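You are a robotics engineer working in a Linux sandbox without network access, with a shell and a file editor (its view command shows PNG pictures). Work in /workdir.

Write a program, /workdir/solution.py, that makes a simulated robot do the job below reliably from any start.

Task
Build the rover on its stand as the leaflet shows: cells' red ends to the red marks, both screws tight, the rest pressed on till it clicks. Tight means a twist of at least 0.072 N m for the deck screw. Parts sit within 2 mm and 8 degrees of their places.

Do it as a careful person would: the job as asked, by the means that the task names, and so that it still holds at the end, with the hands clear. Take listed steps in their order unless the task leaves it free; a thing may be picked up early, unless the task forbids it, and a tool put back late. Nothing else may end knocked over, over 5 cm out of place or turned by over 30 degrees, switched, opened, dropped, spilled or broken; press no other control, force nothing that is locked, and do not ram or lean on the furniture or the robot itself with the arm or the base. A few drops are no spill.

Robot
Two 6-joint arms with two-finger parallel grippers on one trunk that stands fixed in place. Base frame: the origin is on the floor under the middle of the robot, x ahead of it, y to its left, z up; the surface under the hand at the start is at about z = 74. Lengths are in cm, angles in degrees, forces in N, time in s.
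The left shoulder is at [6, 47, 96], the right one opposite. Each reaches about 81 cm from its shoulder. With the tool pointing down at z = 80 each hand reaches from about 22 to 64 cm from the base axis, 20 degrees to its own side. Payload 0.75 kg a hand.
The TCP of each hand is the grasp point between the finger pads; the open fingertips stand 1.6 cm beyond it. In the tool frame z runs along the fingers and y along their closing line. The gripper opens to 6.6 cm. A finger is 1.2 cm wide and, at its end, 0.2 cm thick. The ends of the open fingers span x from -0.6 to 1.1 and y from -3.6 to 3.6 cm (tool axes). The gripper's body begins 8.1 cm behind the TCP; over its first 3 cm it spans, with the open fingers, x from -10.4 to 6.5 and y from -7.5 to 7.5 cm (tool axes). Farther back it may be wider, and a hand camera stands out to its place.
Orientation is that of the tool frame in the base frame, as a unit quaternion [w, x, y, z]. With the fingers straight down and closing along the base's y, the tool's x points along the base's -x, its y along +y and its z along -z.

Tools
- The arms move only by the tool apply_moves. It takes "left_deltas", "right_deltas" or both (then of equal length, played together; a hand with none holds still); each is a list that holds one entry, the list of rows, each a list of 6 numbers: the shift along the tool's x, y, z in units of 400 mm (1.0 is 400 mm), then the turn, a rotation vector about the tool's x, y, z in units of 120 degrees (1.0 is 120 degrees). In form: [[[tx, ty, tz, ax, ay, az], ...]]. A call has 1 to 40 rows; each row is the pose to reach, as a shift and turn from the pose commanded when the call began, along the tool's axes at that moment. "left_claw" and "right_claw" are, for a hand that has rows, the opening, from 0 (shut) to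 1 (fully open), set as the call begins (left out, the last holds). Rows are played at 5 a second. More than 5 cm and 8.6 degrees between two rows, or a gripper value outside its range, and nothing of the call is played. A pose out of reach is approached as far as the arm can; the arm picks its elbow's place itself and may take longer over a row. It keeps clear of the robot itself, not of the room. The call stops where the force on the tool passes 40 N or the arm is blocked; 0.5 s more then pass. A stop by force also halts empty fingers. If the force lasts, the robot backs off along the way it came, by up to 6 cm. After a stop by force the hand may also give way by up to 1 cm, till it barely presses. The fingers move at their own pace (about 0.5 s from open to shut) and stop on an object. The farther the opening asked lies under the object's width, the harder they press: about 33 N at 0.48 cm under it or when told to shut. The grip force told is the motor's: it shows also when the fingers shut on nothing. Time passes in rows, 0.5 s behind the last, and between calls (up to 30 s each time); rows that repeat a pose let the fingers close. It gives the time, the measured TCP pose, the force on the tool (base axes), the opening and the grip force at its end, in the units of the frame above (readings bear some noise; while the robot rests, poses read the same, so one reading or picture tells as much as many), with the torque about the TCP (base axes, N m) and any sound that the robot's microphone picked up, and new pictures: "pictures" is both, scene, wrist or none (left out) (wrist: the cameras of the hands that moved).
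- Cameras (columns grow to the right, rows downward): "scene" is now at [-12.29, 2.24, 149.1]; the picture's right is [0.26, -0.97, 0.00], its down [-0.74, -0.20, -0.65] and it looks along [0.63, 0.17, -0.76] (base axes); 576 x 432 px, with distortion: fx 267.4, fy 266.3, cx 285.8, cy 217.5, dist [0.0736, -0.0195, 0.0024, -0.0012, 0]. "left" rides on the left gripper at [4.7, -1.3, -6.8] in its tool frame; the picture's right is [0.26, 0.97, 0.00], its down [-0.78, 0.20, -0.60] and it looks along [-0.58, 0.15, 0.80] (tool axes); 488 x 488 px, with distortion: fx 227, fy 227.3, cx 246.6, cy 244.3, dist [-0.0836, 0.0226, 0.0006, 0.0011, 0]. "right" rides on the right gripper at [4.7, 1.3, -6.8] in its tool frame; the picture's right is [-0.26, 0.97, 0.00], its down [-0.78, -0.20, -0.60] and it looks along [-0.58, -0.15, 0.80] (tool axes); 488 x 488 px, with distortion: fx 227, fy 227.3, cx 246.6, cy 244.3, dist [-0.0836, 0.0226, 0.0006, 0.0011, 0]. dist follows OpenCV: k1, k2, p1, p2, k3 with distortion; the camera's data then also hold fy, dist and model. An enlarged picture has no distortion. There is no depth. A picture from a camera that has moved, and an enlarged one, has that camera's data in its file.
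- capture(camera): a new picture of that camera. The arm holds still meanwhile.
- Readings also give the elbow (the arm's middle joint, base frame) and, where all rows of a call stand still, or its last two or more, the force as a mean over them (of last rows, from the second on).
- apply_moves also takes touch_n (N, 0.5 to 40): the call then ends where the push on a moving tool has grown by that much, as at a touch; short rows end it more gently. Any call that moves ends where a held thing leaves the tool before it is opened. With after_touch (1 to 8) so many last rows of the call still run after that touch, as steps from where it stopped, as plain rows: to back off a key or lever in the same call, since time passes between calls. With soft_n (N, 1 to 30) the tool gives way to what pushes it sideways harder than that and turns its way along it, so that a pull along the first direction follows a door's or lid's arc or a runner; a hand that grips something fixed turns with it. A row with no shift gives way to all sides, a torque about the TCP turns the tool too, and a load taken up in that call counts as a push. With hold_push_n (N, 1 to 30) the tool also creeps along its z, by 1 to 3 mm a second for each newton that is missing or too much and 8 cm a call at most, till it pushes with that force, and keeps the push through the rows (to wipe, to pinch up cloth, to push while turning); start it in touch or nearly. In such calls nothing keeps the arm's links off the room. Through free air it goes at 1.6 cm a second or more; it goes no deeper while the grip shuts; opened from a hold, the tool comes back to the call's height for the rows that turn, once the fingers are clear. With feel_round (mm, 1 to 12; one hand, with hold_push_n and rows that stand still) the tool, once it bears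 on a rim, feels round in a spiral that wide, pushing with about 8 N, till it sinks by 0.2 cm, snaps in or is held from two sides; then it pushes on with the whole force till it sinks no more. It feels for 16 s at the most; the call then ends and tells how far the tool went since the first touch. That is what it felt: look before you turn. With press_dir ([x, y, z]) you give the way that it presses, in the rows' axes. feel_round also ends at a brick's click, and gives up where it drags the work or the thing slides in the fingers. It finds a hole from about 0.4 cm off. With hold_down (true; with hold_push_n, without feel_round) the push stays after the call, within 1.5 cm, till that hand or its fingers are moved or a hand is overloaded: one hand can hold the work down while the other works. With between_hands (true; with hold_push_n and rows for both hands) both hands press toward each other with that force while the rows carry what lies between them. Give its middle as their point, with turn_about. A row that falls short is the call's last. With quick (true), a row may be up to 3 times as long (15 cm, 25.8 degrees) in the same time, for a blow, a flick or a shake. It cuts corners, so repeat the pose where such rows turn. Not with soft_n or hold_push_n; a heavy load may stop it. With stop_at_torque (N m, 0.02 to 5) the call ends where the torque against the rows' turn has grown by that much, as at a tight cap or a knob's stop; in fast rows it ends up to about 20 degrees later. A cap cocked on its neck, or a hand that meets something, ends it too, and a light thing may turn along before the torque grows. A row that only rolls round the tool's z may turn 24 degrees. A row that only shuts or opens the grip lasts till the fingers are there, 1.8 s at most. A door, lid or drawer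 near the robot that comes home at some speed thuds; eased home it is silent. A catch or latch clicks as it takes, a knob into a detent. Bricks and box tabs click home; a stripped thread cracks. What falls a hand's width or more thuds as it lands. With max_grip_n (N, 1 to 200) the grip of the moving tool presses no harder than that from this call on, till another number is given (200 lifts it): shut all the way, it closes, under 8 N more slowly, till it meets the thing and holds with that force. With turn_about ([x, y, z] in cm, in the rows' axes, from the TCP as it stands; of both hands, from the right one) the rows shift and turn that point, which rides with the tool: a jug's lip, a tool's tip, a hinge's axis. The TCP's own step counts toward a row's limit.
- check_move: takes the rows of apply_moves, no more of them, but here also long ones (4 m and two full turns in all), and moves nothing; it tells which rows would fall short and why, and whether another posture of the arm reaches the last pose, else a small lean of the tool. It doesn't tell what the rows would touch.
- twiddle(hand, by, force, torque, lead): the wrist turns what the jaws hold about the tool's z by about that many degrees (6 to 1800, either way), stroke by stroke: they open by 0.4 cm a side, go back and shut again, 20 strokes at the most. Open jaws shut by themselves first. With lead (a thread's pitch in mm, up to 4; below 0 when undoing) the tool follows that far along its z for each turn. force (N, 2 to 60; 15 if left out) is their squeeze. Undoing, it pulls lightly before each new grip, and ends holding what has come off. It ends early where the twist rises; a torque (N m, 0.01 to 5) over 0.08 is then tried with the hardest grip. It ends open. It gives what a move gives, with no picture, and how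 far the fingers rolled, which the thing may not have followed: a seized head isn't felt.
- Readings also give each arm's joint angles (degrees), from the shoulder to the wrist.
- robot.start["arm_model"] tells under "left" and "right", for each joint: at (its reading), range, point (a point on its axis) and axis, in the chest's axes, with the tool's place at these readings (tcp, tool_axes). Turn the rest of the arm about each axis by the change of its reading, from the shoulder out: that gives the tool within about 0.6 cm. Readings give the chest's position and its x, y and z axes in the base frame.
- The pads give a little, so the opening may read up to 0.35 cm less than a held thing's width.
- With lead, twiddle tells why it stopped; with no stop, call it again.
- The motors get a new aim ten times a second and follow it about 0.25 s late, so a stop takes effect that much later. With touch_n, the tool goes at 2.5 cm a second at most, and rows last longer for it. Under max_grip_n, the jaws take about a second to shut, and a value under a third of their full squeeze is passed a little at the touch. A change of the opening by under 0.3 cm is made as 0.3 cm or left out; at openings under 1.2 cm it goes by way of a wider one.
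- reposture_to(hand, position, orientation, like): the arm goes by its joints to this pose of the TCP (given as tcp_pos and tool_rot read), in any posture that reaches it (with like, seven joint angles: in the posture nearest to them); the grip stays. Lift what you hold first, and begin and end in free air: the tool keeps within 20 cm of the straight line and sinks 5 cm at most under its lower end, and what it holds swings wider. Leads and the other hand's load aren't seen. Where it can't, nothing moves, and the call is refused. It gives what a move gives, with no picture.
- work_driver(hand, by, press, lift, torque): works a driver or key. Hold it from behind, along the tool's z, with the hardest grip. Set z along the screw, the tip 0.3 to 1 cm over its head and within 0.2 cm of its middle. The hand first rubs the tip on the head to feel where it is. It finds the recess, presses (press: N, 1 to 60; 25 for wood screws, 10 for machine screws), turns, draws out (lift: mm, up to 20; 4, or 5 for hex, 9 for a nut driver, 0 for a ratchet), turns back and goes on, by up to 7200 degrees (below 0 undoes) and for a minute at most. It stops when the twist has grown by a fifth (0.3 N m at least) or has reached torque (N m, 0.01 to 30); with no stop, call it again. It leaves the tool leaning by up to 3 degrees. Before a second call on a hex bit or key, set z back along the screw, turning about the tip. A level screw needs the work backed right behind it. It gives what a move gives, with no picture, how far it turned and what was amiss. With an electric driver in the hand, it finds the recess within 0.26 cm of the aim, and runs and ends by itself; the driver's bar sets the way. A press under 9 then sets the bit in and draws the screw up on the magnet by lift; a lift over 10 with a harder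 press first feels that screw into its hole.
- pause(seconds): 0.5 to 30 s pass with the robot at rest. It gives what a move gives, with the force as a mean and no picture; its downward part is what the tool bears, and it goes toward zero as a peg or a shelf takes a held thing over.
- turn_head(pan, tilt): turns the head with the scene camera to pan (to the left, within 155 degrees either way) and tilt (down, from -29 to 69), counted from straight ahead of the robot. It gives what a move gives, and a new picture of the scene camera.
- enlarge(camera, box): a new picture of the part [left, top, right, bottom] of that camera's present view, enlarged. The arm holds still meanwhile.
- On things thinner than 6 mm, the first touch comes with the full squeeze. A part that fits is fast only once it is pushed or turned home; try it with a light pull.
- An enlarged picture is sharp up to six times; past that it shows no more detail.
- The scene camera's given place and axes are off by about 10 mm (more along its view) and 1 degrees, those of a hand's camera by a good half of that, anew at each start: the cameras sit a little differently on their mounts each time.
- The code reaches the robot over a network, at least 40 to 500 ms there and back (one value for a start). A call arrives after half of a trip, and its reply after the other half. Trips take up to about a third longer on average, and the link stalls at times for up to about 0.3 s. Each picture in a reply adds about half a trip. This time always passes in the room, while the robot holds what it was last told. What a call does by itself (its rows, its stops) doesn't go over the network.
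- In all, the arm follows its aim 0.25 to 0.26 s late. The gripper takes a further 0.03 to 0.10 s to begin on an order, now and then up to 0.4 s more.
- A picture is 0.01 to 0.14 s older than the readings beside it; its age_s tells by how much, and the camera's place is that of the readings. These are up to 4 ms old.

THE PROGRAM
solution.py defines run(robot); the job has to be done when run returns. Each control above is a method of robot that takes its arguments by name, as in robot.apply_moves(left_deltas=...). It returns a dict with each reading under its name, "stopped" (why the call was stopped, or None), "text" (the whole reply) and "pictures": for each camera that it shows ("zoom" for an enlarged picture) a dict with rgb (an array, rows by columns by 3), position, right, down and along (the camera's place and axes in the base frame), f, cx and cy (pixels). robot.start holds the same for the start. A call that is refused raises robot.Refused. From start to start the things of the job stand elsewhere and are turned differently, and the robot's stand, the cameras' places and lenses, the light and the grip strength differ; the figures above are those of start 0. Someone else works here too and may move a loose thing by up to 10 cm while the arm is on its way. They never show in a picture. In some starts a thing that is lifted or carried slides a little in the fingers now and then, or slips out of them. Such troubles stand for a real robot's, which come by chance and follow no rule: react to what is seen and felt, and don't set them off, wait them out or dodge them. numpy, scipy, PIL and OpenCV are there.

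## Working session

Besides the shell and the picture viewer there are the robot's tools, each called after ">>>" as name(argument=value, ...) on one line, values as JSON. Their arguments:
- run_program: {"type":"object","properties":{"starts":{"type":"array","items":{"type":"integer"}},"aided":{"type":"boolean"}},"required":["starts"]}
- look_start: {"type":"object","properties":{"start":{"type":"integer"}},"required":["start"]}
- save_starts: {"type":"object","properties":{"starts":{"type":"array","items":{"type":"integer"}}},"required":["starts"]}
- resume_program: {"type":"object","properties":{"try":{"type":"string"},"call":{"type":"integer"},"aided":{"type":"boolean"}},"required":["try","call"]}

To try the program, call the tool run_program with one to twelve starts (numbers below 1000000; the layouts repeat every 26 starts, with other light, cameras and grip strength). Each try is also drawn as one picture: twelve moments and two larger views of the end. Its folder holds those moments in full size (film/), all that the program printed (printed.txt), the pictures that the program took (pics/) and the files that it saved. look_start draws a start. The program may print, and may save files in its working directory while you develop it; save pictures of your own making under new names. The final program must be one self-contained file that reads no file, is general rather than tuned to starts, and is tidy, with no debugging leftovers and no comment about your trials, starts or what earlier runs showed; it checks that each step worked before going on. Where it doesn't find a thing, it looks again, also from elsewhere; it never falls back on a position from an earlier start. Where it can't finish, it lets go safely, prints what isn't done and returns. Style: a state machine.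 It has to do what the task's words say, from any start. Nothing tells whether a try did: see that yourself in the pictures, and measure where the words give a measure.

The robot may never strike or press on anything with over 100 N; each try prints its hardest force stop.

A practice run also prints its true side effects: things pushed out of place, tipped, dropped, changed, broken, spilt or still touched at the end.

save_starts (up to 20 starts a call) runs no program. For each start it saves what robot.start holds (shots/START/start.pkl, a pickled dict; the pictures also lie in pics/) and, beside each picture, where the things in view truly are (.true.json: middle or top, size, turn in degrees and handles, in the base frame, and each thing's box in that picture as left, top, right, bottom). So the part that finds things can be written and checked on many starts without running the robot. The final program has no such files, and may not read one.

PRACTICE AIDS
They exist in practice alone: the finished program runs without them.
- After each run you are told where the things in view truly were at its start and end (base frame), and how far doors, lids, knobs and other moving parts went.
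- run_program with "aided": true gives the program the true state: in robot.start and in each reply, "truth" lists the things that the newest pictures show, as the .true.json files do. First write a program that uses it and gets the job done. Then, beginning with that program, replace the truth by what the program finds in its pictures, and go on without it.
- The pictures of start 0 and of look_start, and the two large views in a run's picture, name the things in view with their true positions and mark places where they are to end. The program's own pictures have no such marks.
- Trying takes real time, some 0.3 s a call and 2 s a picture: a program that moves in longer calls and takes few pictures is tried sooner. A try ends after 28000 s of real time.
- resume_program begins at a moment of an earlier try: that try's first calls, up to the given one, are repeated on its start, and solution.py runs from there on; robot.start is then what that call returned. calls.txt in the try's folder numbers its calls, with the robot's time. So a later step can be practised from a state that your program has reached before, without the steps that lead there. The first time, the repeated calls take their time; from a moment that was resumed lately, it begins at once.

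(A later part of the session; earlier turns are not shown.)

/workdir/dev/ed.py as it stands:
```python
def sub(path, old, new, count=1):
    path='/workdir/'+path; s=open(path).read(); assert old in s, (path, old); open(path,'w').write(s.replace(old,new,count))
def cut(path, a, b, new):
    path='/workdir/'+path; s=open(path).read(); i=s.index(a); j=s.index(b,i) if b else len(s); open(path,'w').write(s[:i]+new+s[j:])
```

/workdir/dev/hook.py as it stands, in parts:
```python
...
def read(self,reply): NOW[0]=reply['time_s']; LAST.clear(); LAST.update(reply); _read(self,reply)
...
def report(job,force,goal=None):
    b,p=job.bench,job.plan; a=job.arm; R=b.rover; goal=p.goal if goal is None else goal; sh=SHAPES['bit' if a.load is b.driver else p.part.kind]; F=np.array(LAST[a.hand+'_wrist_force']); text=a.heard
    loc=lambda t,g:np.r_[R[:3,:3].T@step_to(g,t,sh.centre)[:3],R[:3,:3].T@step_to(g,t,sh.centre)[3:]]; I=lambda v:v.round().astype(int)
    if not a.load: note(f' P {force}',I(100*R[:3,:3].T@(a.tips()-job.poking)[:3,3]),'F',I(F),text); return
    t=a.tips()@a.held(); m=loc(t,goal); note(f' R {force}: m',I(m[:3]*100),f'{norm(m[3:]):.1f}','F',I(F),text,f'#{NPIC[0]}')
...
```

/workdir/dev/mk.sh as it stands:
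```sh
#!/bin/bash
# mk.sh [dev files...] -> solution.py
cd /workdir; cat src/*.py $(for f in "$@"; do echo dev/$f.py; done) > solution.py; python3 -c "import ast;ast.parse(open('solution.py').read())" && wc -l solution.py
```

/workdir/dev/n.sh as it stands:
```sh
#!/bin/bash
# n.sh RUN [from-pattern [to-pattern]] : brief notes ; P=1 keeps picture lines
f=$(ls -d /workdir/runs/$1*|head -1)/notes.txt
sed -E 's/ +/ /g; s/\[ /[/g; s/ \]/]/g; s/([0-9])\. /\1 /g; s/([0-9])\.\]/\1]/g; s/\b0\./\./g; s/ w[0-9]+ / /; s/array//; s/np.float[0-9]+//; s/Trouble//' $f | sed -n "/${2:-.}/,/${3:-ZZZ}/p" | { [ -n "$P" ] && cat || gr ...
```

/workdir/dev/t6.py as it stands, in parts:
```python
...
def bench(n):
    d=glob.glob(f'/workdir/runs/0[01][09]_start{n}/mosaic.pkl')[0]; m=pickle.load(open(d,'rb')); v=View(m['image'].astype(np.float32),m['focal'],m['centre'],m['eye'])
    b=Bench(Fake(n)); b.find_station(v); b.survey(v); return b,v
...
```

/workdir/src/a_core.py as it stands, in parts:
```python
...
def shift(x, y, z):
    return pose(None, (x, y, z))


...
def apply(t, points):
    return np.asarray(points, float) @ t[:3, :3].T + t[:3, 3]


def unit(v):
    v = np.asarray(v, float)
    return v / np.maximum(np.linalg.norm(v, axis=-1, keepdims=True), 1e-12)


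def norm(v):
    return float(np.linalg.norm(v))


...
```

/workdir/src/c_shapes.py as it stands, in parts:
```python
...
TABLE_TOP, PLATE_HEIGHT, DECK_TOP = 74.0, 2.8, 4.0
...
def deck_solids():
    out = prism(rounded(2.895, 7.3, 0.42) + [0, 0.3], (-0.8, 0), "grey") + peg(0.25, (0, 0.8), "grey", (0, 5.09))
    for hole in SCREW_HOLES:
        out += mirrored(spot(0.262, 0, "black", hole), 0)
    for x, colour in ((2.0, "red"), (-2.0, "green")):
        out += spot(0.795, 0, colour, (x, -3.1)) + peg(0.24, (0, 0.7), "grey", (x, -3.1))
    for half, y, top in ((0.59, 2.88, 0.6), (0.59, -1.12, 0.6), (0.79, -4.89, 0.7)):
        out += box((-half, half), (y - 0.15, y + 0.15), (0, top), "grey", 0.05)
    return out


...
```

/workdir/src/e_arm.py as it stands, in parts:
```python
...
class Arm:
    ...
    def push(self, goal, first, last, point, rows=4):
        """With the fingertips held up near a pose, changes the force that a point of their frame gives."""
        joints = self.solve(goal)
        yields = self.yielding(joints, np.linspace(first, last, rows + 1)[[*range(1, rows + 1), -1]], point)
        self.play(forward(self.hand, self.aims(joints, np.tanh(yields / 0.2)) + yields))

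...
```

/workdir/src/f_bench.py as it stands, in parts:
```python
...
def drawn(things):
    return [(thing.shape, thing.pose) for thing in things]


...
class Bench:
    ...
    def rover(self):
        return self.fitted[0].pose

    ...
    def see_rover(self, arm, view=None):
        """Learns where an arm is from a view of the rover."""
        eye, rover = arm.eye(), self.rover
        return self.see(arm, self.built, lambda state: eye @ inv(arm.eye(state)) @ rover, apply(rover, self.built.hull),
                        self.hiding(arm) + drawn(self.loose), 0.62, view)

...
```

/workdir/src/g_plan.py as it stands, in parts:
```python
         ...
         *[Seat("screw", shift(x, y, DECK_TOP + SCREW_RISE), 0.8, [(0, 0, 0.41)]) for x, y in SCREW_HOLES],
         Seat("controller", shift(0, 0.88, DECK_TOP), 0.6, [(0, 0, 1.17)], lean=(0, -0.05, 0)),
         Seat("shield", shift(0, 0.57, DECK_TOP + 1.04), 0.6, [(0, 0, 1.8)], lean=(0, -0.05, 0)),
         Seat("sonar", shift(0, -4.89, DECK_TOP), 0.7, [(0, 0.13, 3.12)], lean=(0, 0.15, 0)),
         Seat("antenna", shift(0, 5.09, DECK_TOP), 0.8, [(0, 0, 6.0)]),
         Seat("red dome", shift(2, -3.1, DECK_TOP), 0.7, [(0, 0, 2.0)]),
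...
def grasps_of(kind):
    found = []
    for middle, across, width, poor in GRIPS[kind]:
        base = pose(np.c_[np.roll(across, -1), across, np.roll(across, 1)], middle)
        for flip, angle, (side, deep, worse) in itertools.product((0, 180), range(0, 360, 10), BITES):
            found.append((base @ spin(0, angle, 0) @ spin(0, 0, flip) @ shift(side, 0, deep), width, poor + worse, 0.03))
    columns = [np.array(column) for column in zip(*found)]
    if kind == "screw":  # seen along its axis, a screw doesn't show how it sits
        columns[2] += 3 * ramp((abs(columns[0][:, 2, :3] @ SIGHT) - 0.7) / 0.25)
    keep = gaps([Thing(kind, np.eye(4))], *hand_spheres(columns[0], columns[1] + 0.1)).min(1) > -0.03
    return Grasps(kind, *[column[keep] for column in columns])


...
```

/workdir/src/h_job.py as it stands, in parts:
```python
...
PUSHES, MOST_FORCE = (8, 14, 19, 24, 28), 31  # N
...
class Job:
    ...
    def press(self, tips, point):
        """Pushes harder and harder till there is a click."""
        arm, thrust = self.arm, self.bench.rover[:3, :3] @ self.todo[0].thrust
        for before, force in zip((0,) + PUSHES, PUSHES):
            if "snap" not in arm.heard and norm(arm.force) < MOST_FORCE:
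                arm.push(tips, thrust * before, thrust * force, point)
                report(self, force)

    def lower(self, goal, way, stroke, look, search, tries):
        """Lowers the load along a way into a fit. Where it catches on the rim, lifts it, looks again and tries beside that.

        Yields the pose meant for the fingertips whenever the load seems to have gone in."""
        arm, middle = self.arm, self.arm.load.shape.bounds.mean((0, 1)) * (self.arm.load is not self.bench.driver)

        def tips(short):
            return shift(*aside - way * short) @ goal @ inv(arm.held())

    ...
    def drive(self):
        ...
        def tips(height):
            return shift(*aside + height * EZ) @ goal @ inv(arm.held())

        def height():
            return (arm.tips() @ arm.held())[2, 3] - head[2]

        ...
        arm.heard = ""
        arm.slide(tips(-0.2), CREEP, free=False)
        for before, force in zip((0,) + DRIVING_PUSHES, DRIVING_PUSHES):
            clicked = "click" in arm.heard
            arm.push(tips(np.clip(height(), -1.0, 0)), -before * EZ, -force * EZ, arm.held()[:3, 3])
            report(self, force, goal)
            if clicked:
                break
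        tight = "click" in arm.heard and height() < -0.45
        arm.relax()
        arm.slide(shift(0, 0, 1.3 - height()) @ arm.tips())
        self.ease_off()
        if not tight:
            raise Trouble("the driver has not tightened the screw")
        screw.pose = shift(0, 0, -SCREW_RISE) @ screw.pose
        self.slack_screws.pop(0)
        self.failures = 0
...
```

```bash
cd /workdir && grep -h "apply_moves stopped" runs/*/notes.txt | cut -c1-110 | sed -E 's/> [0-9]+ //' | sort | uniq -c | sort -rn | head -20; grep -l "passed its limit" runs/*/notes.txt; grep -n "passed its limit" -B3 runs/02[0-9]*/notes.txt | grep -v '!!' | cut -c1-170 | head -40
```

```text
      2    apply_moves stopped in row 5 (left hand): the force on the tool passed its limit at 40 N (the reading
      2    apply_moves stopped in row 3 (left hand): the force on the tool passed its limit at 40 N (the reading
      1    apply_moves stopped in row 7 (right hand): the force on the tool passed its limit at 40 N (the readin
      1    apply_moves stopped in row 7 (left hand): the held thing left the tool; the commanded pose is now th
      1    apply_moves stopped in row 6 (right hand): the force on the tool passed its limit at 42 N (the readin
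      1    apply_moves stopped in row 4 (left hand): the force on the tool passed its limit at 41 N (the reading
      1    apply_moves stopped in row 15 (left hand): the force on the tool passed its limit at 40 N (the readin
runs/013_start1/notes.txt
runs/014_start1/notes.txt
runs/015_start1/notes.txt
runs/015_start2/notes.txt
runs/018_start3/notes.txt
runs/019_start4/notes.txt
runs/021_start1/notes.txt
runs/025_start0/notes.txt
runs/026_start0/notes.txt
runs/033_start0/notes.txt
runs/021_start1/notes.txt-316- R caught: m [-51 -36 163] 3.0 F [-5  3  5]  #180
runs/021_start1/notes.txt-317-   #181 built 0.75 sh0.15 [ 0.   -0.04  0.05  0.05  0.18 -0.25] n7 r0.6 0.4s
runs/021_start1/notes.txt-318-   #182 built 0.75 sh0.15 [ 0.01 -0.04  0.05  0.03  0.16 -0.25] n25 r0.6 0.7s
runs/021_start1/notes.txt:319:   > 489 apply_moves stopped in row 6 (right hand): the force on the tool passed its limit at 42 N (the readings are from after the stop); t
--
runs/025_start0/notes.txt-24-rover 0.6879759278827412
runs/025_start0/notes.txt-25-12 -180 False
runs/025_start0/notes.txt-26-1 -180 True
runs/025_start0/notes.txt:27:   > 480 apply_moves stopped in row 15 (left hand): the force on the tool passed its limit at 40 N (the readings are from after the stop); th
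runs/025_start0/notes.txt:28:the left arm was stopped: stopped in row 15 (left hand): the force on the tool passed its limit at 40 N (the readings are from after the stop
--
runs/026_start0/notes.txt-21- R 8: m [-7 13 10] 0.6 F [-13   8  18]  #8
runs/026_start0/notes.txt-22- R 14: m [-6 14  9] 0.5 F [-19   9  22]  #8
runs/026_start0/notes.txt-23- R 19: m [-6 17  9] 0.5 F [-23  10  28]  #8
runs/026_start0/notes.txt:24:   > 341 apply_moves stopped in row 3 (left hand): the force on the tool passed its limit at 40 N (the readings are from after the stop); the
--
runs/026_start0/notes.txt-43- R 8: m [3 5 5] 0.5 F [-11   5  14]  #16
runs/026_start0/notes.txt-44- R 14: m [3 7 2] 0.5 F [-17   8  22]  #16
runs/026_start0/notes.txt-45- R 19: m [2 7 2] 0.5 F [-22   7  28]  #16
runs/026_start0/notes.txt:46:   > 369 apply_moves stopped in row 4 (left hand): the force on the tool passed its limit at 41 N (the readings are from after the stop); the
--
runs/026_start0/notes.txt-69- R 8: m [-3  4  1] 0.3 F [-11   4  11]  #24
runs/026_start0/notes.txt-70- R 14: m [-2  6 -1] 0.4 F [-16   6  22]  #24
runs/026_start0/notes.txt-71- R 19: m [-2  8 -2] 0.4 F [-22   7  29]  #24
runs/026_start0/notes.txt:72:   > 411 apply_moves stopped in row 5 (left hand): the force on the tool passed its limit at 40 N (the readings are from after the stop); the
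--
runs/026_start0/notes.txt-87- R 8: m [-1  8  6] 0.3 F [-13   8  16]  #28
runs/026_start0/notes.txt-88- R 14: m [-1  7  6] 0.2 F [-16   6  23]  #28
runs/026_start0/notes.txt-89- R 19: m [-2  8  4] 0.2 F [-19   5  30]  #28
runs/026_start0/notes.txt:90:   > 436 apply_moves stopped in row 3 (left hand): the force on the tool passed its limit at 40 N (the readings are from after the stop); the
```

```bash
cd /workdir && cat > /tmp/p.py <<'E'
exec(open('/workdir/dev/ed.py').read())
sub('src/c_shapes.py','((0.59, 2.88, 0.6), (0.59, -1.12, 0.6), (0.79, -4.89, 0.7))','((0.59, 2.9, 0.6), (0.59, -1.1, 0.6), (0.79, -4.9, 0.7))')
sub('src/c_shapes.py','(0, 5.09))','(0, 5.08))')
sub('src/g_plan.py','shift(0, 0.88, DECK_TOP)','shift(0, 0.89, DECK_TOP)')
sub('src/g_plan.py','shift(0, 0.57, DECK_TOP + 1.04)','shift(0, 0.6, DECK_TOP + 1.0)')
sub('src/g_plan.py','shift(0, -4.89, DECK_TOP)','shift(0, -4.89, DECK_TOP)')
sub('src/g_plan.py','shift(0, 5.09, DECK_TOP)','shift(0, 5.08, DECK_TOP)')
sub('src/g_plan.py','''    if kind == "screw":  # seen along its axis, a screw doesn't show how it sits''','''    if kind in ("screw", "antenna"):  # seen along their axes, these don't show how they sit''')
sub('src/f_bench.py','drawn(self.loose), 0.62, view)','drawn(self.loose), 0.56, view)')
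cut('src/h_job.py','''        arm, thrust = self.arm, self.bench.rover[:3, :3] @ self.todo[0].thrust''','''    def lower(''','''        arm, thrust = self.arm, self.bench.rover[:3, :3] @ self.todo[0].thrust
        for before, force in zip((0,) + PUSHES, PUSHES):
            astray = norm(np.cross(apply(arm.tips(), point) - apply(tips, point), unit(thrust)))
            if "snap" in arm.heard or norm(arm.force) > MOST_FORCE or astray > 0.6:
                break
            arm.push(tips, thrust * before, thrust * force, point)
            report(self, force)

''')
sub('src/h_job.py','height() < -0.45','height() < -0.1')
E
python3 /tmp/p.py; dev/mk.sh hook; grep -n "def press" -A12 src/h_job.py; cat dev/ed.py
```

```text
2692 solution.py
316:    def press(self, tips, point):
317-        """Pushes harder and harder till there is a click."""
318-        arm, thrust = self.arm, self.bench.rover[:3, :3] @ self.todo[0].thrust
319-        for before, force in zip((0,) + PUSHES, PUSHES):
320-            astray = norm(np.cross(apply(arm.tips(), point) - apply(tips, point), unit(thrust)))
321-            if "snap" in arm.heard or norm(arm.force) > MOST_FORCE or astray > 0.6:
322-                break
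323-            arm.push(tips, thrust * before, thrust * force, point)
324-            report(self, force)
325-
326-    def lower(self, goal, way, stroke, look, search, tries):
327-        """Lowers the load along a way into a fit. Where it catches on the rim, lifts it, looks again and tries beside that.
328-
def sub(path, old, new, count=1):
    path='/workdir/'+path; s=open(path).read(); assert old in s, (path, old); open(path,'w').write(s.replace(old,new,count))
def cut(path, a, b, new):
    path='/workdir/'+path; s=open(path).read(); i=s.index(a); j=s.index(b,i) if b else len(s); open(path,'w').write(s[:i]+new+s[j:])
```

>>> run_program(starts=[0,1,2,3])

```text
start 0: the program ran to its end; ended at 859 s after 419 calls; force stops 0; side effects: none; picture: runs/034_start0/film.png
truly, at the start (base frame, cm): gear motor middle [32.2, 27.4, 75.1], turned -171.0 degrees; gear motor middle [39.6, 2.3, 75.1], turned 159.0 degrees; battery cell middle [41.0, 26.0, 74.9], turned -168.0 degrees; battery cell middle [50.4, 44.7, 74.9], turned 89.0 degrees; rover deck middle [43.3, -8.3, 76.0], turned -85.0 degrees; motor clip middle [28.3, 0.4, 74.6], turned 22.0 degrees; motor clip middle [51.9, 8.1, 74.6], turned -146.0 degrees; front bumper middle [44.9, 46.8, 74.8], turned -106.0 degrees; deck screw middle [22.5, -2.2, 74.3], turned -131.0 degrees; deck screw middle [28.7, -6.8, 74.3], turned -122.0 degrees; rover controller middle [44.0, 36.2, 74.8], turned -58.0 degrees; motor shield middle [61.7, 41.8, 74.9], turned -172.0 degrees; sonar sensor middle [51.5, 15.6, 74.7], turned 140.0 degrees; lamp dome middle [52.3, -22.1, 74.6], turned 103.0 degrees; lamp dome middle [56.0, -12.6, 74.6], turned 141.0 degrees; rover antenna middle [36.9, 51.7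, 74.8], turned -56.0 degrees
truly, at the end (base frame, cm): gear motor middle [41.5, 18.2, 77.8], turned 179.0 degrees; gear motor middle [41.4, 9.7, 77.8], turned 179.0 degrees; battery cell middle [41.0, 26.0, 74.9], turned -168.0 degrees; battery cell middle [50.4, 44.7, 74.9], turned 89.0 degrees; rover deck middle [43.3, -8.3, 76.0], turned -85.0 degrees; motor clip middle [39.6, 10.4, 78.2], turned 90.0 degrees; motor clip middle [30.4, 1.1, 75.4], turned 89.0 degrees; front bumper middle [44.9, 46.8, 74.8], turned -106.0 degrees; deck screw middle [28.7, -6.8, 74.3], turned -122.0 degrees; rover controller middle [44.0, 36.2, 74.8], turned -58.0 degrees; motor shield middle [61.7, 41.8, 74.9], turned -172.0 degrees; sonar sensor middle [51.5, 15.6, 74.7], turned 140.0 degrees; lamp dome middle [52.3, -22.1, 74.6], turned 103.0 degrees; lamp dome middle [56.0, -12.6, 74.6], turned 141.0 degrees; rover antenna middle [36.9, 51.7, 74.8], turned -56.0 degrees; rover wheel middle [50.0, 26.0, 77.0], turned -176.0 degrees
insert: the rover can't be made out
insert: the rover can't be made out
insert: the rover can't be made out
insert: the rover can't be made out
insert: the rover can't be made out
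insert: the rover can't be made out
insert: the rover can't be made out
insert: the rover can't be made out
insert: the rover can't be made out
insert: the rover can't be made out

start 1: the program ran to its end; ended at 1025 s after 475 calls; force stops 0; side effects: none; picture: runs/034_start1/film.png
truly, at the start (base frame, cm): gear motor middle [42.9, 7.2, 75.1], turned 180.0 degrees; gear motor middle [42.9, -19.2, 75.1], turned 180.0 degrees; battery cell middle [49.7, 15.2, 74.9], turned 76.0 degrees; battery cell middle [38.5, 2.5, 74.9], turned -10.0 degrees; rover deck middle [40.0, -30.5, 75.7], turned -86.0 degrees; motor clip middle [39.2, 24.5, 74.6], turned 27.0 degrees; motor clip middle [65.1, -34.2, 74.6], turned -132.0 degrees; front bumper middle [59.1, 13.8, 74.8], turned -174.0 degrees; deck screw middle [38.0, -17.8, 74.3], turned -51.0 degrees; deck screw middle [58.1, -10.5, 74.3], turned 23.0 degrees; rover controller middle [43.4, 32.3, 74.8], turned -165.0 degrees; motor shield middle [62.4, 21.8, 74.9], turned -99.0 degrees; sonar sensor middle [60.2, 30.2, 74.7], turned 34.0 degrees; lamp dome middle [49.6, -22.3, 74.6], turned 150.0 degrees; lamp dome middle [60.9, -4.4, 74.6], turned 162.0 degrees; rover antenna middle [45.3, 2.5, 74.6], turned 33.0 degrees
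truly, at the end (base frame, cm): gear motor middle [51.4, -1.7, 77.9], turned -180.0 degrees; gear motor middle [51.4, -10.2, 77.9], turned 180.0 degrees; battery cell middle [43.4, -5.9, 77.7], turned -90.0 degrees; battery cell middle [46.5, -6.0, 77.7], turned 90.0 degrees; rover deck middle [47.7, -6.0, 80.8], turned -90.0 degrees; motor clip middle [49.6, -2.4, 78.2], turned 90.0 degrees; motor clip middle [49.6, -9.6, 78.2], turned 90.0 degrees; front bumper middle [40.6, -6.0, 77.7], turned -90.0 degrees; deck screw middle [38.0, -17.8, 74.3], turned -51.0 degrees; deck screw middle [58.1, -10.5, 74.3], turned 23.0 degrees; rover controller middle [43.4, 32.3, 74.8], turned -165.0 degrees; motor shield middle [62.4, 21.8, 74.9], turned -99.0 degrees; sonar sensor middle [60.2, 30.2, 74.7], turned 34.0 degrees; lamp dome middle [49.6, -22.3, 74.6], turned 150.0 degrees; lamp dome middle [60.9, -4.4, 74.6], turned 162.0 degrees; rover antenna middle [45.3, 2.5, 74.6], turned 33.0 degrees
pick: the right arm can't reach
choose: there is no way to bring the screw to its place
choose: there is no way to bring the screw to its place
choose: there is no way to bring the screw to its place
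choose: there is no way to bring the screw to its place
choose: there is no way to bring the screw to its place
choose: there is no way to bring the screw to its place
choose: there is no way to bring the screw to its place
choose: there is no way to bring the screw to its place
choose: there is no way to bring the screw to its place
choose: there is no way to bring the screw to its place
Not done: the bumper has not clicked

start 2: the program ran to its end; ended at 610 s after 270 calls; force stops 0; side effects: none; picture: runs/034_start2/film.png
truly, at the start (base frame, cm): gear motor middle [49.7, 15.5, 75.1], turned -153.0 degrees; gear motor middle [43.5, -8.4, 75.1], turned -170.0 degrees; battery cell middle [41.6, 21.2, 74.9], turned 0.0 degrees; battery cell middle [51.6, 34.2, 74.9], turned -129.0 degrees; rover deck middle [42.0, -16.9, 76.0], turned -94.0 degrees; motor clip middle [34.1, 2.1, 74.6], turned -39.0 degrees; motor clip middle [60.3, 0.5, 74.6], turned 22.0 degrees; front bumper middle [51.6, 41.2, 74.8], turned 173.0 degrees; deck screw middle [34.3, -34.0, 74.3], turned -167.0 degrees; rover controller middle [60.6, 27.1, 74.8], turned -88.0 degrees; motor shield middle [35.6, 32.7, 74.9], turned 78.0 degrees; sonar sensor middle [59.9, 10.8, 74.7], turned 52.0 degrees; lamp dome middle [72.4, -28.6, 74.6], turned 104.0 degrees; lamp dome middle [36.1, 7.2, 74.6], turned 12.0 degrees; rover antenna middle [35.4, 41.5, 74.8], turned -34.0 degrees; rover wheel middle [58.7, 19.1, 77.0], turned -178.0 degrees
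truly, at the end (base frame, cm): gear motor middle [51.4, 8.2, 77.9], turned 180.0 degrees; gear motor middle [51.4, -0.4, 77.9], turned 180.0 degrees; battery cell middle [41.6, 21.2, 74.9], turned 0.0 degrees; battery cell middle [51.6, 34.2, 74.9], turned -129.0 degrees; rover deck middle [42.0, -16.9, 76.0], turned -94.0 degrees; motor clip middle [49.6, 0.4, 78.2], turned 90.0 degrees; motor clip middle [60.3, 0.5, 74.6], turned 22.0 degrees; front bumper middle [51.6, 41.2, 74.8], turned 173.0 degrees; deck screw middle [34.3, -34.0, 74.3], turned -166.0 degrees; rover controller middle [60.6, 27.1, 74.8], turned -88.0 degrees; motor shield middle [35.6, 32.7, 74.9], turned 78.0 degrees; sonar sensor middle [32.2, -6.9, 74.7], turned 53.0 degrees; lamp dome middle [72.4, -28.6, 74.6], turned 104.0 degrees; lamp dome middle [36.1, 7.2, 74.6], turned 12.0 degrees; rover antenna middle [35.4, 41.5, 74.8], turned -34.0 degrees; rover wheel middle [58.7, 19.1, 77.0], turned -178.0 degrees
choose: there is no way to bring the clip to its place
choose: there is no way to bring the clip to its place
choose: there is no way to bring the clip to its place
choose: there is no way to bring the clip to its place
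choose: there is no way to bring the clip to its place
choose: there is no way to bring the clip to its place
choose: there is no way to bring the clip to its place
choose: there is no way to bring the clip to its place
choose: there is no way to bring the clip to its place
choose: there is no way to bring the clip to its place

start 3: the program ran to its end; ended at 2348 s after 1027 calls; force stops 0; side effects: none; picture: runs/034_start3/film.png
truly, at the start (base frame, cm): gear motor middle [35.0, -3.4, 75.1], turned 161.0 degrees; gear motor middle [35.8, -15.5, 75.1], turned -177.0 degrees; battery cell middle [35.3, 15.3, 74.9], turned -166.0 degrees; battery cell middle [63.8, 29.5, 74.9], turned 37.0 degrees; rover deck middle [48.9, -27.1, 75.7], turned -90.0 degrees; motor clip middle [54.9, 25.3, 74.6], turned -140.0 degrees; motor clip middle [44.9, -18.6, 74.6], turned 54.0 degrees; front bumper middle [54.4, 16.6, 74.8], turned 31.0 degrees; deck screw middle [35.3, -32.8, 74.4], turned -46.0 degrees; deck screw middle [31.1, -21.3, 74.3], turned -120.0 degrees; rover controller middle [36.6, 28.5, 74.8], turned 150.0 degrees; motor shield middle [48.0, 31.0, 74.9], turned -137.0 degrees; sonar sensor middle [64.9, 16.5, 74.7], turned 67.0 degrees; lamp dome middle [51.6, -14.9, 74.6], turned -34.0 degrees; lamp dome middle [47.8, -37.7, 74.6], turned 23.0 degrees; rover antenna middle [61.5, 1.4, 74.8], turned -41.0 degrees
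truly, at the end (base frame, cm): gear motor middle [51.4, -1.7, 77.9], turned 180.0 degrees; gear motor middle [51.4, -10.2, 77.9], turned 180.0 degrees; battery cell middle [46.4, -5.9, 77.7], turned 90.0 degrees; battery cell middle [43.4, -6.0, 77.7], turned -90.0 degrees; rover deck middle [47.7, -5.9, 80.8], turned -90.0 degrees; motor clip middle [49.6, -2.4, 78.2], turned 90.0 degrees; motor clip middle [49.6, -9.6, 78.2], turned 90.0 degrees; front bumper middle [40.6, -6.0, 77.7], turned -90.0 degrees; deck screw middle [54.1, -7.1, 80.3], turned -67.0 degrees; rover controller middle [48.3, -5.9, 81.6], turned -90.0 degrees; motor shield middle [48.0, -5.9, 82.7], turned 90.0 degrees; sonar sensor middle [42.4, -5.9, 82.4], turned -90.0 degrees; lamp dome middle [51.6, -14.9, 74.6], turned -34.0 degrees; lamp dome middle [47.8, -37.7, 74.6], turned 23.0 degrees; rover antenna middle [31.7, 1.4, 74.8], turned 132.0 degrees; rover wheel middle [50.7, 4.0, 77.0], turned -174.0 degrees
pick: the deck is not where it was
pick: the screw is not where it was
pick: the screw is not where it was
pick: the screw is not where it was
pick: the screw is not where it was
pick: the screw is not where it was
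pick: the screw is not where it was
pick: the screw is not where it was
pick: the right arm did not get where it was sent
pick: the right arm did not get where it was sent
pick: the right arm did not get where it was sent
pick: the right arm did not get where it was sent
pick: the right arm did not get where it was sent
pick: the right arm did not get where it was sent
pick: the right arm did not get where it was sent
pick: the right arm did not get where it was sent
pick: the right arm did not get where it was sent
pick: the right arm did not get where it was sent
Not done: the bumper has not clicked
```

```bash
cd /workdir; dev/n.sh 034_start0 | cut -c1-900 | head -12; echo; dev/n.sh 034_start2 | cut -c1-700 | tail -5
```

```text
survey t0 motor;calibrate t11 motor;CK90;
hunt t160 motor;CK94;
hunt t167 motor;CK124;
pick t219 motor left cost .2 motor tilt 10>10 w1.87 at [38 1 75];insert t249 motor; hold 10.0 [3.98 -3.65 .33] 50; held [.1 -.07 .11] [.6 1.7 17.7]; R aim [0 0 0]: m [0 3 113] .1 #59; R .35: m [8 8 66] .4 #59; R aim [0 -4 0]: m [0 -7 108] .2 #61; R .35: m [-1 -5 40] .2 #61; R 0: m [-3 -2 2] .2 #61; check False (.71, ([.04, -0 , .11, -1.14, -.63, .33]));CK166;
pick t316 motor left cost .0 motor tilt 10>10 w1.87 at [31 26 75];insert t338 motor; hold 10.0 [3.97 -3.64 .32] 40; held [-.01 .03 .12] [1.3 .5 14]; R aim [0 0 0]: m [-1 -1 112] .2 #72; R .35: m [2 1 45] .3 #72; R 0: m [1 3 -2] .2 #72; check False (.56, ([-.03, .08, .03, .18, .27, .06]));CK197;
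pick t386 clip right cost 11.1 direct False clip tilt 30>30 w3.4 at [27 -1 75];CK213;
pick t442 clip left cost 5.7 clip tilt 50>40 w3.4 at [24 -13 75];insert t473 clip; hold 0 0 0; R aim [0 0 0]: m [-12 -2 257] .1 #87; R 1.85: m [1 -1 182] .2 #87; R 1.1: m [-2 3 112] .3 #87; R 0: m [2 8 44] .3 #87; R aim [2 0 0]: m [-1 -6 256] .1 #89; R 1.85: m [-25 -15 168] .8 #89; R 1.1: m [-3 1 104] .4 #89; R 0: m [1 11 6] .4 #89; R 8: m [1 15 -3] .4 #89; > 251 heard: snap; R 14: m [0 7 -13] .4 snap #89; check True (.93, ([-0 , -.03, .05, -2.48, .02, -.02]));CK255;
pick t530 clip left cost 12.2 direct False clip tilt 10>10 w3.4 at [51 7 75];CK270;
pick t568 clip left cost 6.1 clip tilt 40>50 w3.4 at [24 25 75];insert t592 clip; hold 10.0 [3.97 -2.57 .32] 40; held [.18 .09 .11] [-3.4 -5.1 17]; !! ("the rover can't be made out");insert t633 clip; !! ("the rover can't be made out");CK310;
pick t659 clip left cost .3 clip tilt 30>30 w3.4 at [24 -13 75];insert t691 clip; !! ("the rover can't be made out");insert t699 clip; !! ("the rover can't be made out");CK340;
pick t718 clip left cost .0 clip tilt 10>10 w3.4 at [38 -0 75];insert t735 clip; !! ("the rover can't be made out");insert t743 clip; !! ("the rover can't be made out");CK365;
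pick t761 clip left cost .0 clip tilt 0>0 w3.4 at [38 0 75];insert t784 clip; !! ("the rover can't be made out");insert t791 clip; !! ("the rover can't be made out");CK393;

pick t200 motor right cost 3.5 motor tilt 40>40 w1.87 at [44 -8 75];insert t236 motor; hold 11.052631578947377 [-4.03 -2.56 .38] 50; held [.12 -.08 .09] [3.2 -1.9 18.1]; R aim [0 0 0]: m [-2 6 122] .4 #57; R .35: m [-8 17 67] .5 #57; R aim [2 -2 0]: m [9 4 114] .2 #60; R .35: m [-6 3 47] .2 #60; R 0: m [5 3 -1] .2 #60; check False (.8, ([.02, .03, -.03, -.07, .04, -.06]));CK160;
pick t300 motor left cost .3 motor tilt 10>10 w1.87 at [49 16 75];insert t326 motor; hold 10.0 [3.97 -3.63 .32] 40; held [.1 -.04 .04] [-2.2 -1.1 14.5]; R aim [0 0 0]: m [1 -2 98] .4 #69; R .35: m [0 -10 21] .4 #69; R 0: m [-5 12 12] .5 #69; check False (.7, ([.02, -0 , -.06, .54, .58, .05]));CK195;
pick t369 clip right cost 8.7 clip tilt 40>50 w3.4 at [34 2 75];insert t405 clip; hold 10.0 [-4.02 -3.9 .32] 40; held [-.06 .08 .04] [2.2 .3 20.4]; R aim [0 0 0]: m [6 -6 239] .2 #79; R 1.85: m [6 7 180] .3 #79; R 1.1: m [8 -8 105] .3 #79; R 0: m [-2 1 16] .1 #79; R 8: m [0 2 14] .3 #79; > 228 heard: snap; R 14: m [4 2 2] .3 snap #79; check True (.92, ([-.01, .01, .03, .7 , .25, .15]));CK235; !! ('there is no way to bring the clip to its place');CK236;
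pick t472 clip right cost 1.2 direct False wheel tilt 28>28 wNone at [53 -5 77];CK254;
hunt t526 clip;CK260; !! ('there is no way to bring the clip to its place');CK261; !! ('there is no way to bring the clip to its place');CK262; !! ('there is no way to bring the clip to its place');CK263; !! ('there is no way to bring the clip to its place');CK264; !! ('there is no way to bring the clip to its place');CK265; !! ('there is no way to bring the clip to its place');CK266; !! ('there is no way to bring the clip to its place');CK267; !! ('there is no way to bring the clip to its place');CK268; !! ('there is no way to bring the clip to its place');CK269;finish t606 clip;
```

```bash
cd /workdir && grep -n "insert t592" -A14 runs/034_start0/notes.txt | cut -c1-130; grep -n "pick t472" -B12 -A14 runs/034_start2/notes.txt | cut -c1-130
```

```text
169:insert t592 w293 clip
170-   #102 built 0.72 sh0.59 [ 0.06 -0.06  0.09  0.1   2.3  -0.3 ] n7 r0.7 0.7s
171-   #103 built 0.72 sh0.59 [ 0.06 -0.06  0.09  0.1   2.29 -0.3 ] n25 r0.7 1.6s
172-  hold 10.0 [ 3.97 -2.57  0.32] 40
173-   #104 built 0.60 sh0.91 [-0.05  0.03  0.1  -0.48  2.55 -0.29] n7 r0.7 0.8s
174-   #105 built 0.60 sh0.91 [-0.05  0.03  0.1  -0.48  2.56 -0.29] n25 r0.7 1.5s
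175-  held [0.18 0.09 0.11] [-3.4 -5.1 17. ]
176-   #106 built 0.19 sh0.24 [-0.06 -0.15  0.55  5.02 -0.22 -0.48] n7 r0.7 0.5s
177-   #107 built 0.22 sh0.25 [-0.06 -0.14  0.55  4.75 -0.19 -0.47] n25 r0.7 1.2s
178-   #108 built 0.18 sh0.60 [-0.09 -0.11  0.43  5.65 -0.33 -0.33] n7 r0.7 0.2s
179-   #109 built 0.18 sh0.59 [-0.09 -0.11  0.43  5.65 -0.33 -0.33] n25 r0.7 0.7s
180-  !! Trouble("the rover can't be made out")
181-recover t617 w312 clip
182-carry t631 w316 clip
183-   #110 clip 0.87 sh1.00 [-0.    0.    0.01  0.11 -0.    0.04] n7 r0.9 0.3s
131- R 14: m [4 2 2] 0.3 F [-2 -8 22] snap #79
132-check t453 w245 clip
133-   #80 built 0.78 sh0.28 [-0.02 -0.01  0.02  0.    0.06  0.17] n7 r0.7 0.5s
134-   #81 built 0.78 sh0.28 [-0.02 -0.01  0.02  0.01  0.06  0.17] n25 r0.7 1.0s
135-   #82 clip 0.92 sh0.89 [-0.    0.01  0.03  0.26 -0.7   0.15] n1 r0.7 0.1s
136-  check True (0.92, array([-0.01,  0.01,  0.03,  0.7 ,  0.25,  0.15]))
137-CK call 235
138-choose t462 w249 clip
139-  !! Trouble('there is no way to bring the clip to its place')
140-recover t462 w259 clip
141-CK call 236
142-choose t472 w261 clip
143:pick t472 w272 clip right cost 1.2 direct False wheel tilt 28>28 wNone at [53. -5. 77.]
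144-   #83 wheel 0.81 sh1.00 [-0.07  0.02 -0.16  1.4   5.11 -0.01] n1 r0.8 0.1s
145-   #84 wheel 0.79 sh1.00 [ -0.    -0.03   0.07   0.03 -12.73  -0.49] n1 r0.8 0.1s
146-set_down t508 w280 clip
147-   #85 wheel 0.24 sh0.87 [ 1.74 -1.67 -0.44 -5.98  5.83  1.21] n97 r1.5 0.7s
148-CK call 254
149-choose t523 w286 clip
150-   #86 wheel 0.26 sh1.00 [ 1.79 -1.54 -0.44 -6.47  3.06 -2.39] n97 r2.5 0.5s
151-hunt t526 w288 clip
152-   #87 wheel 0.90 sh1.00 [ 0.09 -0.02 -0.05  0.31  0.9  51.86] n96 r3.0 0.4s
153-   #88 wheel 0.61 sh0.59 [ -0.68  -1.6    0.43   2.08   2.43 -88.37] n96 r3.0 0.2s
154-   #89 wheel 0.85 sh1.00 [ 0.07 -0.02 -0.23  0.76  1.3   0.28] n97 r2.5 0.3s
155-CK call 260
156-choose t530 w291 clip
157-  !! Trouble('there is no way to bring the clip to its place')
```

View /workdir/runs/034_start2/film.png

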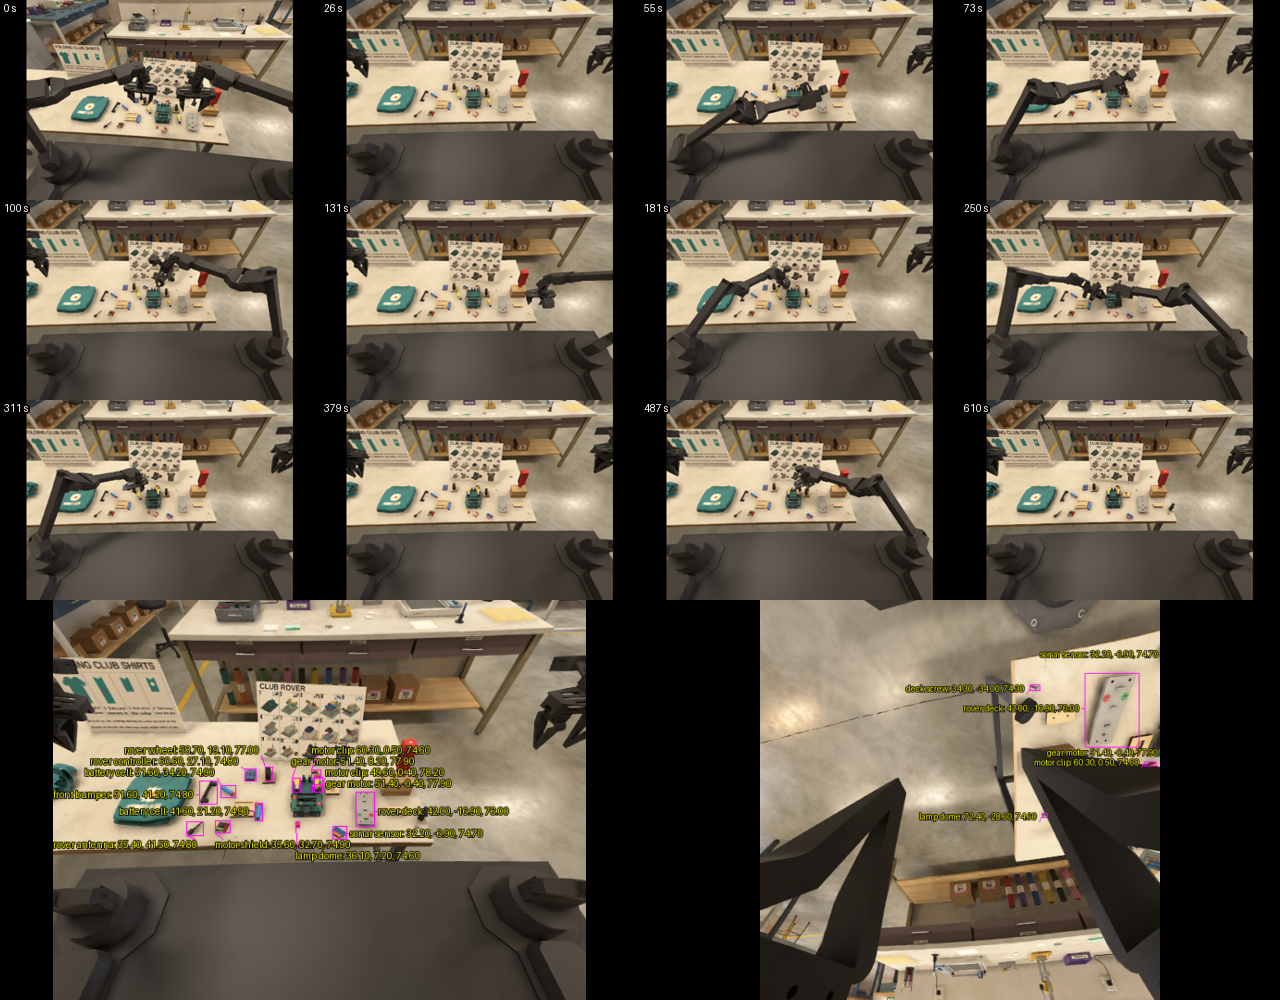

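```bash
cd /workdir && dev/n.sh 034_start1 | cut -c1-1100 | tail -n +2 | sed -E 's/ R (aim|[0-9.]+)( \[[^]]*\])?: m / /g; s/ #[0-9]+//g' | head -30
```

```text
hunt t134 motor;CK94;
hunt t144 motor;CK98;
pick t148 motor right cost .9 direct False wheel tilt 14>14 wNone at [57 -19 77];CK113;
pick t211 motor right cost 9.2 direct False screw tilt 56>38 wNone at [68 -4 78]; !! ("the right arm can't reach");CK117;
pick t231 motor right cost .9 direct False motor tilt 12>12 wNone at [43 -18 75];CK131;
pick t266 motor right cost .0 motor tilt 10>10 w1.87 at [42 -21 75];insert t282 motor; hold 10.0 [-3.97 -3.64 .32] 40; held [.05 -.01 .05] [2.7 -3 14.6]; [-3 -5 110] .2; [-4 4 32] .1; [-1 2 -4] .0; check False (.56, ([-.02, .02, -.08, -.27, -.83, -0]));CK163;
pick t323 motor right cost 4.9 motor tilt 30>30 w1.87 at [43 7 75];insert t338 motor; hold 0 0 0; [7 -5 101] .4; [-1 -3 35] .3; [2 5 -1] .1; check False (.59, ([-0 , .09, .06, .27, .13, .1]));CK187;
pick t365 clip right cost 7.5 clip tilt 50>40 w3.4 at [65 -35 75];insert t392 clip; hold 10.0 [-4.03 -3.76 .38] 50; held [.04 -.01 .07] [-.1 -.7 16.7]; [0 -4 259] .4; [3 -6 174] .4; [7 -2 102] .2; [-5 2 10] .3; [-3 2 9] .3; > 218 heard: snap; [3 1 1] .3 snap; check True (.9, ([-.02, 0 , .03, .68, .53, -.35]));CK225;
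pick t450 clip left cost 6.8 clip tilt 40>50 w3.4 at [39 24 75];insert t486 clip; hold 10.0 [4.02 -2.69 .32] 40; held [.01 -.01 .02] [5.9 1 17.4]; [9 5 277] .3; [-13 -5 164] .4; [1 1 105] .1; [-1 6 7] .5; [-3 5 4] .8; > 258 heard: snap; [-6 3 -4] .3 snap; check True (.92, ([.02, .04, .01, 1.27, -.81, -.22]));CK265;
pick t546 cell right cost 1.4 cell tilt 12>10 w1.85 at [38 2 75];insert t582 cell; [2 0 67] .0; [20 -11 -35] .5; check False (.94, ([-.1 , -.06, -.1 , .59, -.53, -.07]));CK288;
pick t598 cell left cost 7.7 direct False cell tilt 12>12 w1.85 at [49 15 75];CK304;
pick t638 cell right cost 2.7 cell tilt 8>0 w1.85 at [34 -4 75];insert t663 cell; [-5 -2 71] .1; [1 3 5] .2; check False (.88, ([-.09, .07, -.07, -4.22, -.55, -.13]));CK329;
pick t682 bumper left cost 12.3 direct False bumper tilt 30>30 w0.625 at [59 14 75];CK347;
pick t726 bumper right cost 7.1 bumper tilt 10>10 w0.625 at [35 6 75];insert t754 bumper; hold 17.837837837837853 [-4.03 -.86 .38] 50; held [.02 -.08 .06] [-1 .2 24.1]; [0 -1 121] .1; [5 1 51] .0; [8 3 16] .0; [7 6 15] .2; [5 10 17] .3; [4 11 15] .4; [4 11 14] .4; check False (.86, ([.01, -.01, .01, .04, 1.05, -.36]));
poke t795 bumper; hold 14.756756756756761 [-3.97 -.74 .32] 40; held [.05 .05 .04] [2.1 -1.6 19.8]; P 8 [13 3 -19] ; P 14 [13 7 -19] ; P 19 [14 8 -19] ; P 24 [16 9 -17] ; hold 14.756756756756742 [4.27 -1.28 .1] 14; held [.04 -.02 -.02] [5.2 2.7 23.9]; P 8 [-10 9 -18] ; P 14 [-12 11 -18] ; P 19 [-13 12 -20] ; P 24 [-12 14 -22] ;CK427;
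pick t906 deck right cost .1 deck tilt 17>10 w5.79 at [40 -31 76];insert t935 deck; hold 10.0 [-4.29 -3.38 .38] 60; held [.09 -.04 .08] [2.7 -3.8 15.8]; [12 -11 95] .4; [1 -1 40] .1; [8 -5 1] .2; check False (.87, ([.03, -.03, -.03, .24, .72, .06]));CK464; !! ('there is no way to bring the screw to its place');CK465; !! ('there is no way to bring the screw to its place');CK466; !! ('there is no way to bring the screw to its place');CK467; !! ('there is no way to bring the screw to its place');CK468; !! ('there is no way to bring the screw to its place');CK469; !! ('there is no way to bring the screw to its place');CK470; !! ('there is no way to bring the screw to its place');CK471; !! ('there is no way to bring the screw to its place');CK472; !! ('there is no way to bring the screw to its place');CK473; !! ('there is no way to bring the screw to its place');CK474;finish t1018 screw;
```

```bash
cd /workdir && dev/n.sh 034_start3 | sed -E 's/ R (aim|[0-9.]+)( \[[^]]*\])?: m / /g; s/ #[0-9]+//g' | cut -c1-700 | tail -n +9 | head -30
```

```text
pick t736 cell left cost 7.6 direct False cell tilt 12>12 w1.85 at [67 28 75];CK338;
pick t789 cell right cost 2.6 cell tilt 8>0 w1.85 at [34 0 75];insert t827 cell; [-2 1 68] .1; [-3 -17 -25] .2; check False (.93, ([.04, .02, -.18, -1.09, -.02, .09]));CK364;
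pick t851 bumper left cost 9.0 bumper tilt 10>10 w0.625 at [57 15 75];CK384;
pick t912 bumper right cost 6.0 bumper tilt 0>0 w0.625 at [34 -5 75];insert t940 bumper; hold 22.0 [-4.35 -2.5 0] 50; held [.16 -.14 .02] [8.2 -6.1 28.9]; [0 0 123] .3; [-10 1 83] .3; [6 6 126] .2; [-3 -5 54] .2; [-3 -1 33] .2; [-6 -2 21] .4; [-9 -2 13] .7; [-8 -3 12] .7; [-9 -3 10] .7; check False (.88, ([-.01, -.03, .13, -1.05, -.72, .17]));
poke t1013 bumper; hold 14.756756756756742 [-4.2 -1.26 .12] 28; held [.12 -.06 .01] [2.3 -2 19.9]; P 8 [3 -1 -18] ; P 14 [3 0 -18] ; P 19 [4 1 -19] ; P 24 [3 2 -19] ; hold 0 0 0; P 8 [-10 1 -11] ; P 14 [-15 -7 -18] ; P 19 [-17 -8 -24] ; P 24 [-16 -9 -29] ; P 28 [-21 -16 -35] ;CK465;
pick t1122 deck right cost 2.6 deck tilt 21>10 w5.79 at [51 -29 76]; !! ('the deck is not where it was');CK468;
hunt t1131 deck;CK474;
pick t1138 deck right cost 2.9 deck tilt 40>40 w5.79 at [43 -24 75];insert t1163 deck; hold 0 0 0; [-3 6 113] .4; [2 -3 43] .4; [-1 3 0] .1; check False (.87, ([-0 , .03, .04, -.25, .28, .1]));CK499;
pick t1196 screw right cost 4.0 screw tilt 10>70 w0.9 at [33 -23 74]; !! ('the screw is not where it was');CK502;
hunt t1207 screw;CK526;
pick t1240 screw right cost 4.0 screw tilt 10>70 w0.9 at [37 -34 74]; touch .03; off [-.04 -.06 .07];insert t1274 screw; hold 10.0 [-.27 .28 4.23] 28; held [.02 -.1 -.01] [-5.7 2.4 12.1]; [7 -3 101] .3; [-5 3 44] .2; [3 1 1] .3; check False ((.83), ([.05, .06, -.13, -2.68, .78, 1.98]));CK562;
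pick t1330 screw right cost 4.4 screw tilt 10>70 w0.9 at [33 -23 74]; !! ('the screw is not where it was');CK565;
hunt t1340 screw;CK589;
pick t1373 screw right cost 4.4 screw tilt 10>70 w0.9 at [33 -23 74]; !! ('the screw is not where it was');CK592;
hunt t1385 screw;CK616;
pick t1419 screw right cost 7.1 screw tilt 40>40 w0.9 at [33 -23 74]; !! ('the screw is not where it was');CK619;
hunt t1428 screw;CK647;
pick t1468 screw right cost 7.2 screw tilt 40>40 w0.9 at [33 -23 74]; !! ('the screw is not where it was');CK650;
hunt t1478 screw;CK684;
pick t1533 screw right cost 11.3 screw tilt 4>80 w0.9 at [33 -23 74]; !! ('the screw is not where it was');CK687;
hunt t1544 screw;CK711;
pick t1576 screw right cost 11.3 screw tilt 4>80 w0.9 at [33 -23 74]; !! ('the screw is not where it was');CK714;
hunt t1586 screw;CK740;
pick t1622 screw right cost 13.2 screw tilt 30>50 w0.9 at [33 -23 74]; touch .05; off [-0 -.01 .11];insert t1651 screw; hold 13.470588235294116 [-.56 -3.38 4.23] 28; [-4 4 115] .2; [-2 -5 21] .2; [16 6 -8] .2; check False ((.58), ([-.09, .06, -.13, -.84, -3.3 , 1.52]));CK766;take_driver t1678 controller;CK780;drive t1713 controller; bit 1 [-.02 -.04 .72] [-.45 .66 .61]; bit 2 [-.08 -.07 .68] [.6 .52 .61]; hold 10.425531914893622 [-.38 .15 4.38] 50; held [.05 -.08 .01] [-1.9 1.5 16.8]; [2 -6 -39] .4; [-5 -4 -49] .2; [-5 -6 -66] .5; [-2 -6 -96] .5; > 809 heard: click; [-1 -5 -101] .5 click; [-4 -2 -102] .5 click;CK815;drive t1802 controller; bit 1 [.08 .06 1.2] [-.22 .83 .51]; bit 2 [.13 .08 1
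pick t1933 controller left cost 4.7 controller tilt 40>40 w5.6 at [39 27 75];insert t1966 controller; [4 -5 78] .4; [0 -4 21] .2; [0 -3 -8] .3; [0 -4 -11] .3; [3 -4 -15] .4; [4 -2 -19] .2; > 897 heard: snap; [5 1 -30] .2 snap; check True (.84, ([.01, -.03, -.22, -.16, 3.4 , -.55]));CK901;
pick t2003 shield left cost 1.5 shield tilt 40>40 w3.52 at [51 30 75];insert t2038 shield; [-7 -8 66] .2; [6 1 12] .1; [1 -1 10] .4; [2 1 5] .3; > 924 heard: snap; [1 0 -4] .4 snap; check True (.84, ([.01, -.04, -.01, .06, .5 , -.35]));CK928;
pick t2071 sonar left cost 19.8 direct False sonar tilt 40>40 w4.5 at [67 15 75];CK946;
pick t2126 sonar right cost 12.4 direct False sonar tilt 40>50 w4.5 at [33 -9 75];CK962;
pick t2170 sonar right cost 1.2 sonar tilt 0>0 w4.5 at [33 -9 76];insert t2198 sonar; [2 0 101] .2; [-4 -7 35] .3; [1 -3 -9] .2; [2 -2 -8] .2; > 984 heard: snap; [0 1 -19] .3 snap; check True (.76, ([.01, -.11, -.3 , -.58, -1.06, .42]));CK988;
pick t2228 antenna left cost 13.0 direct False antenna tilt 8>7 w1.57 at [43 5 75];CK1004;
```

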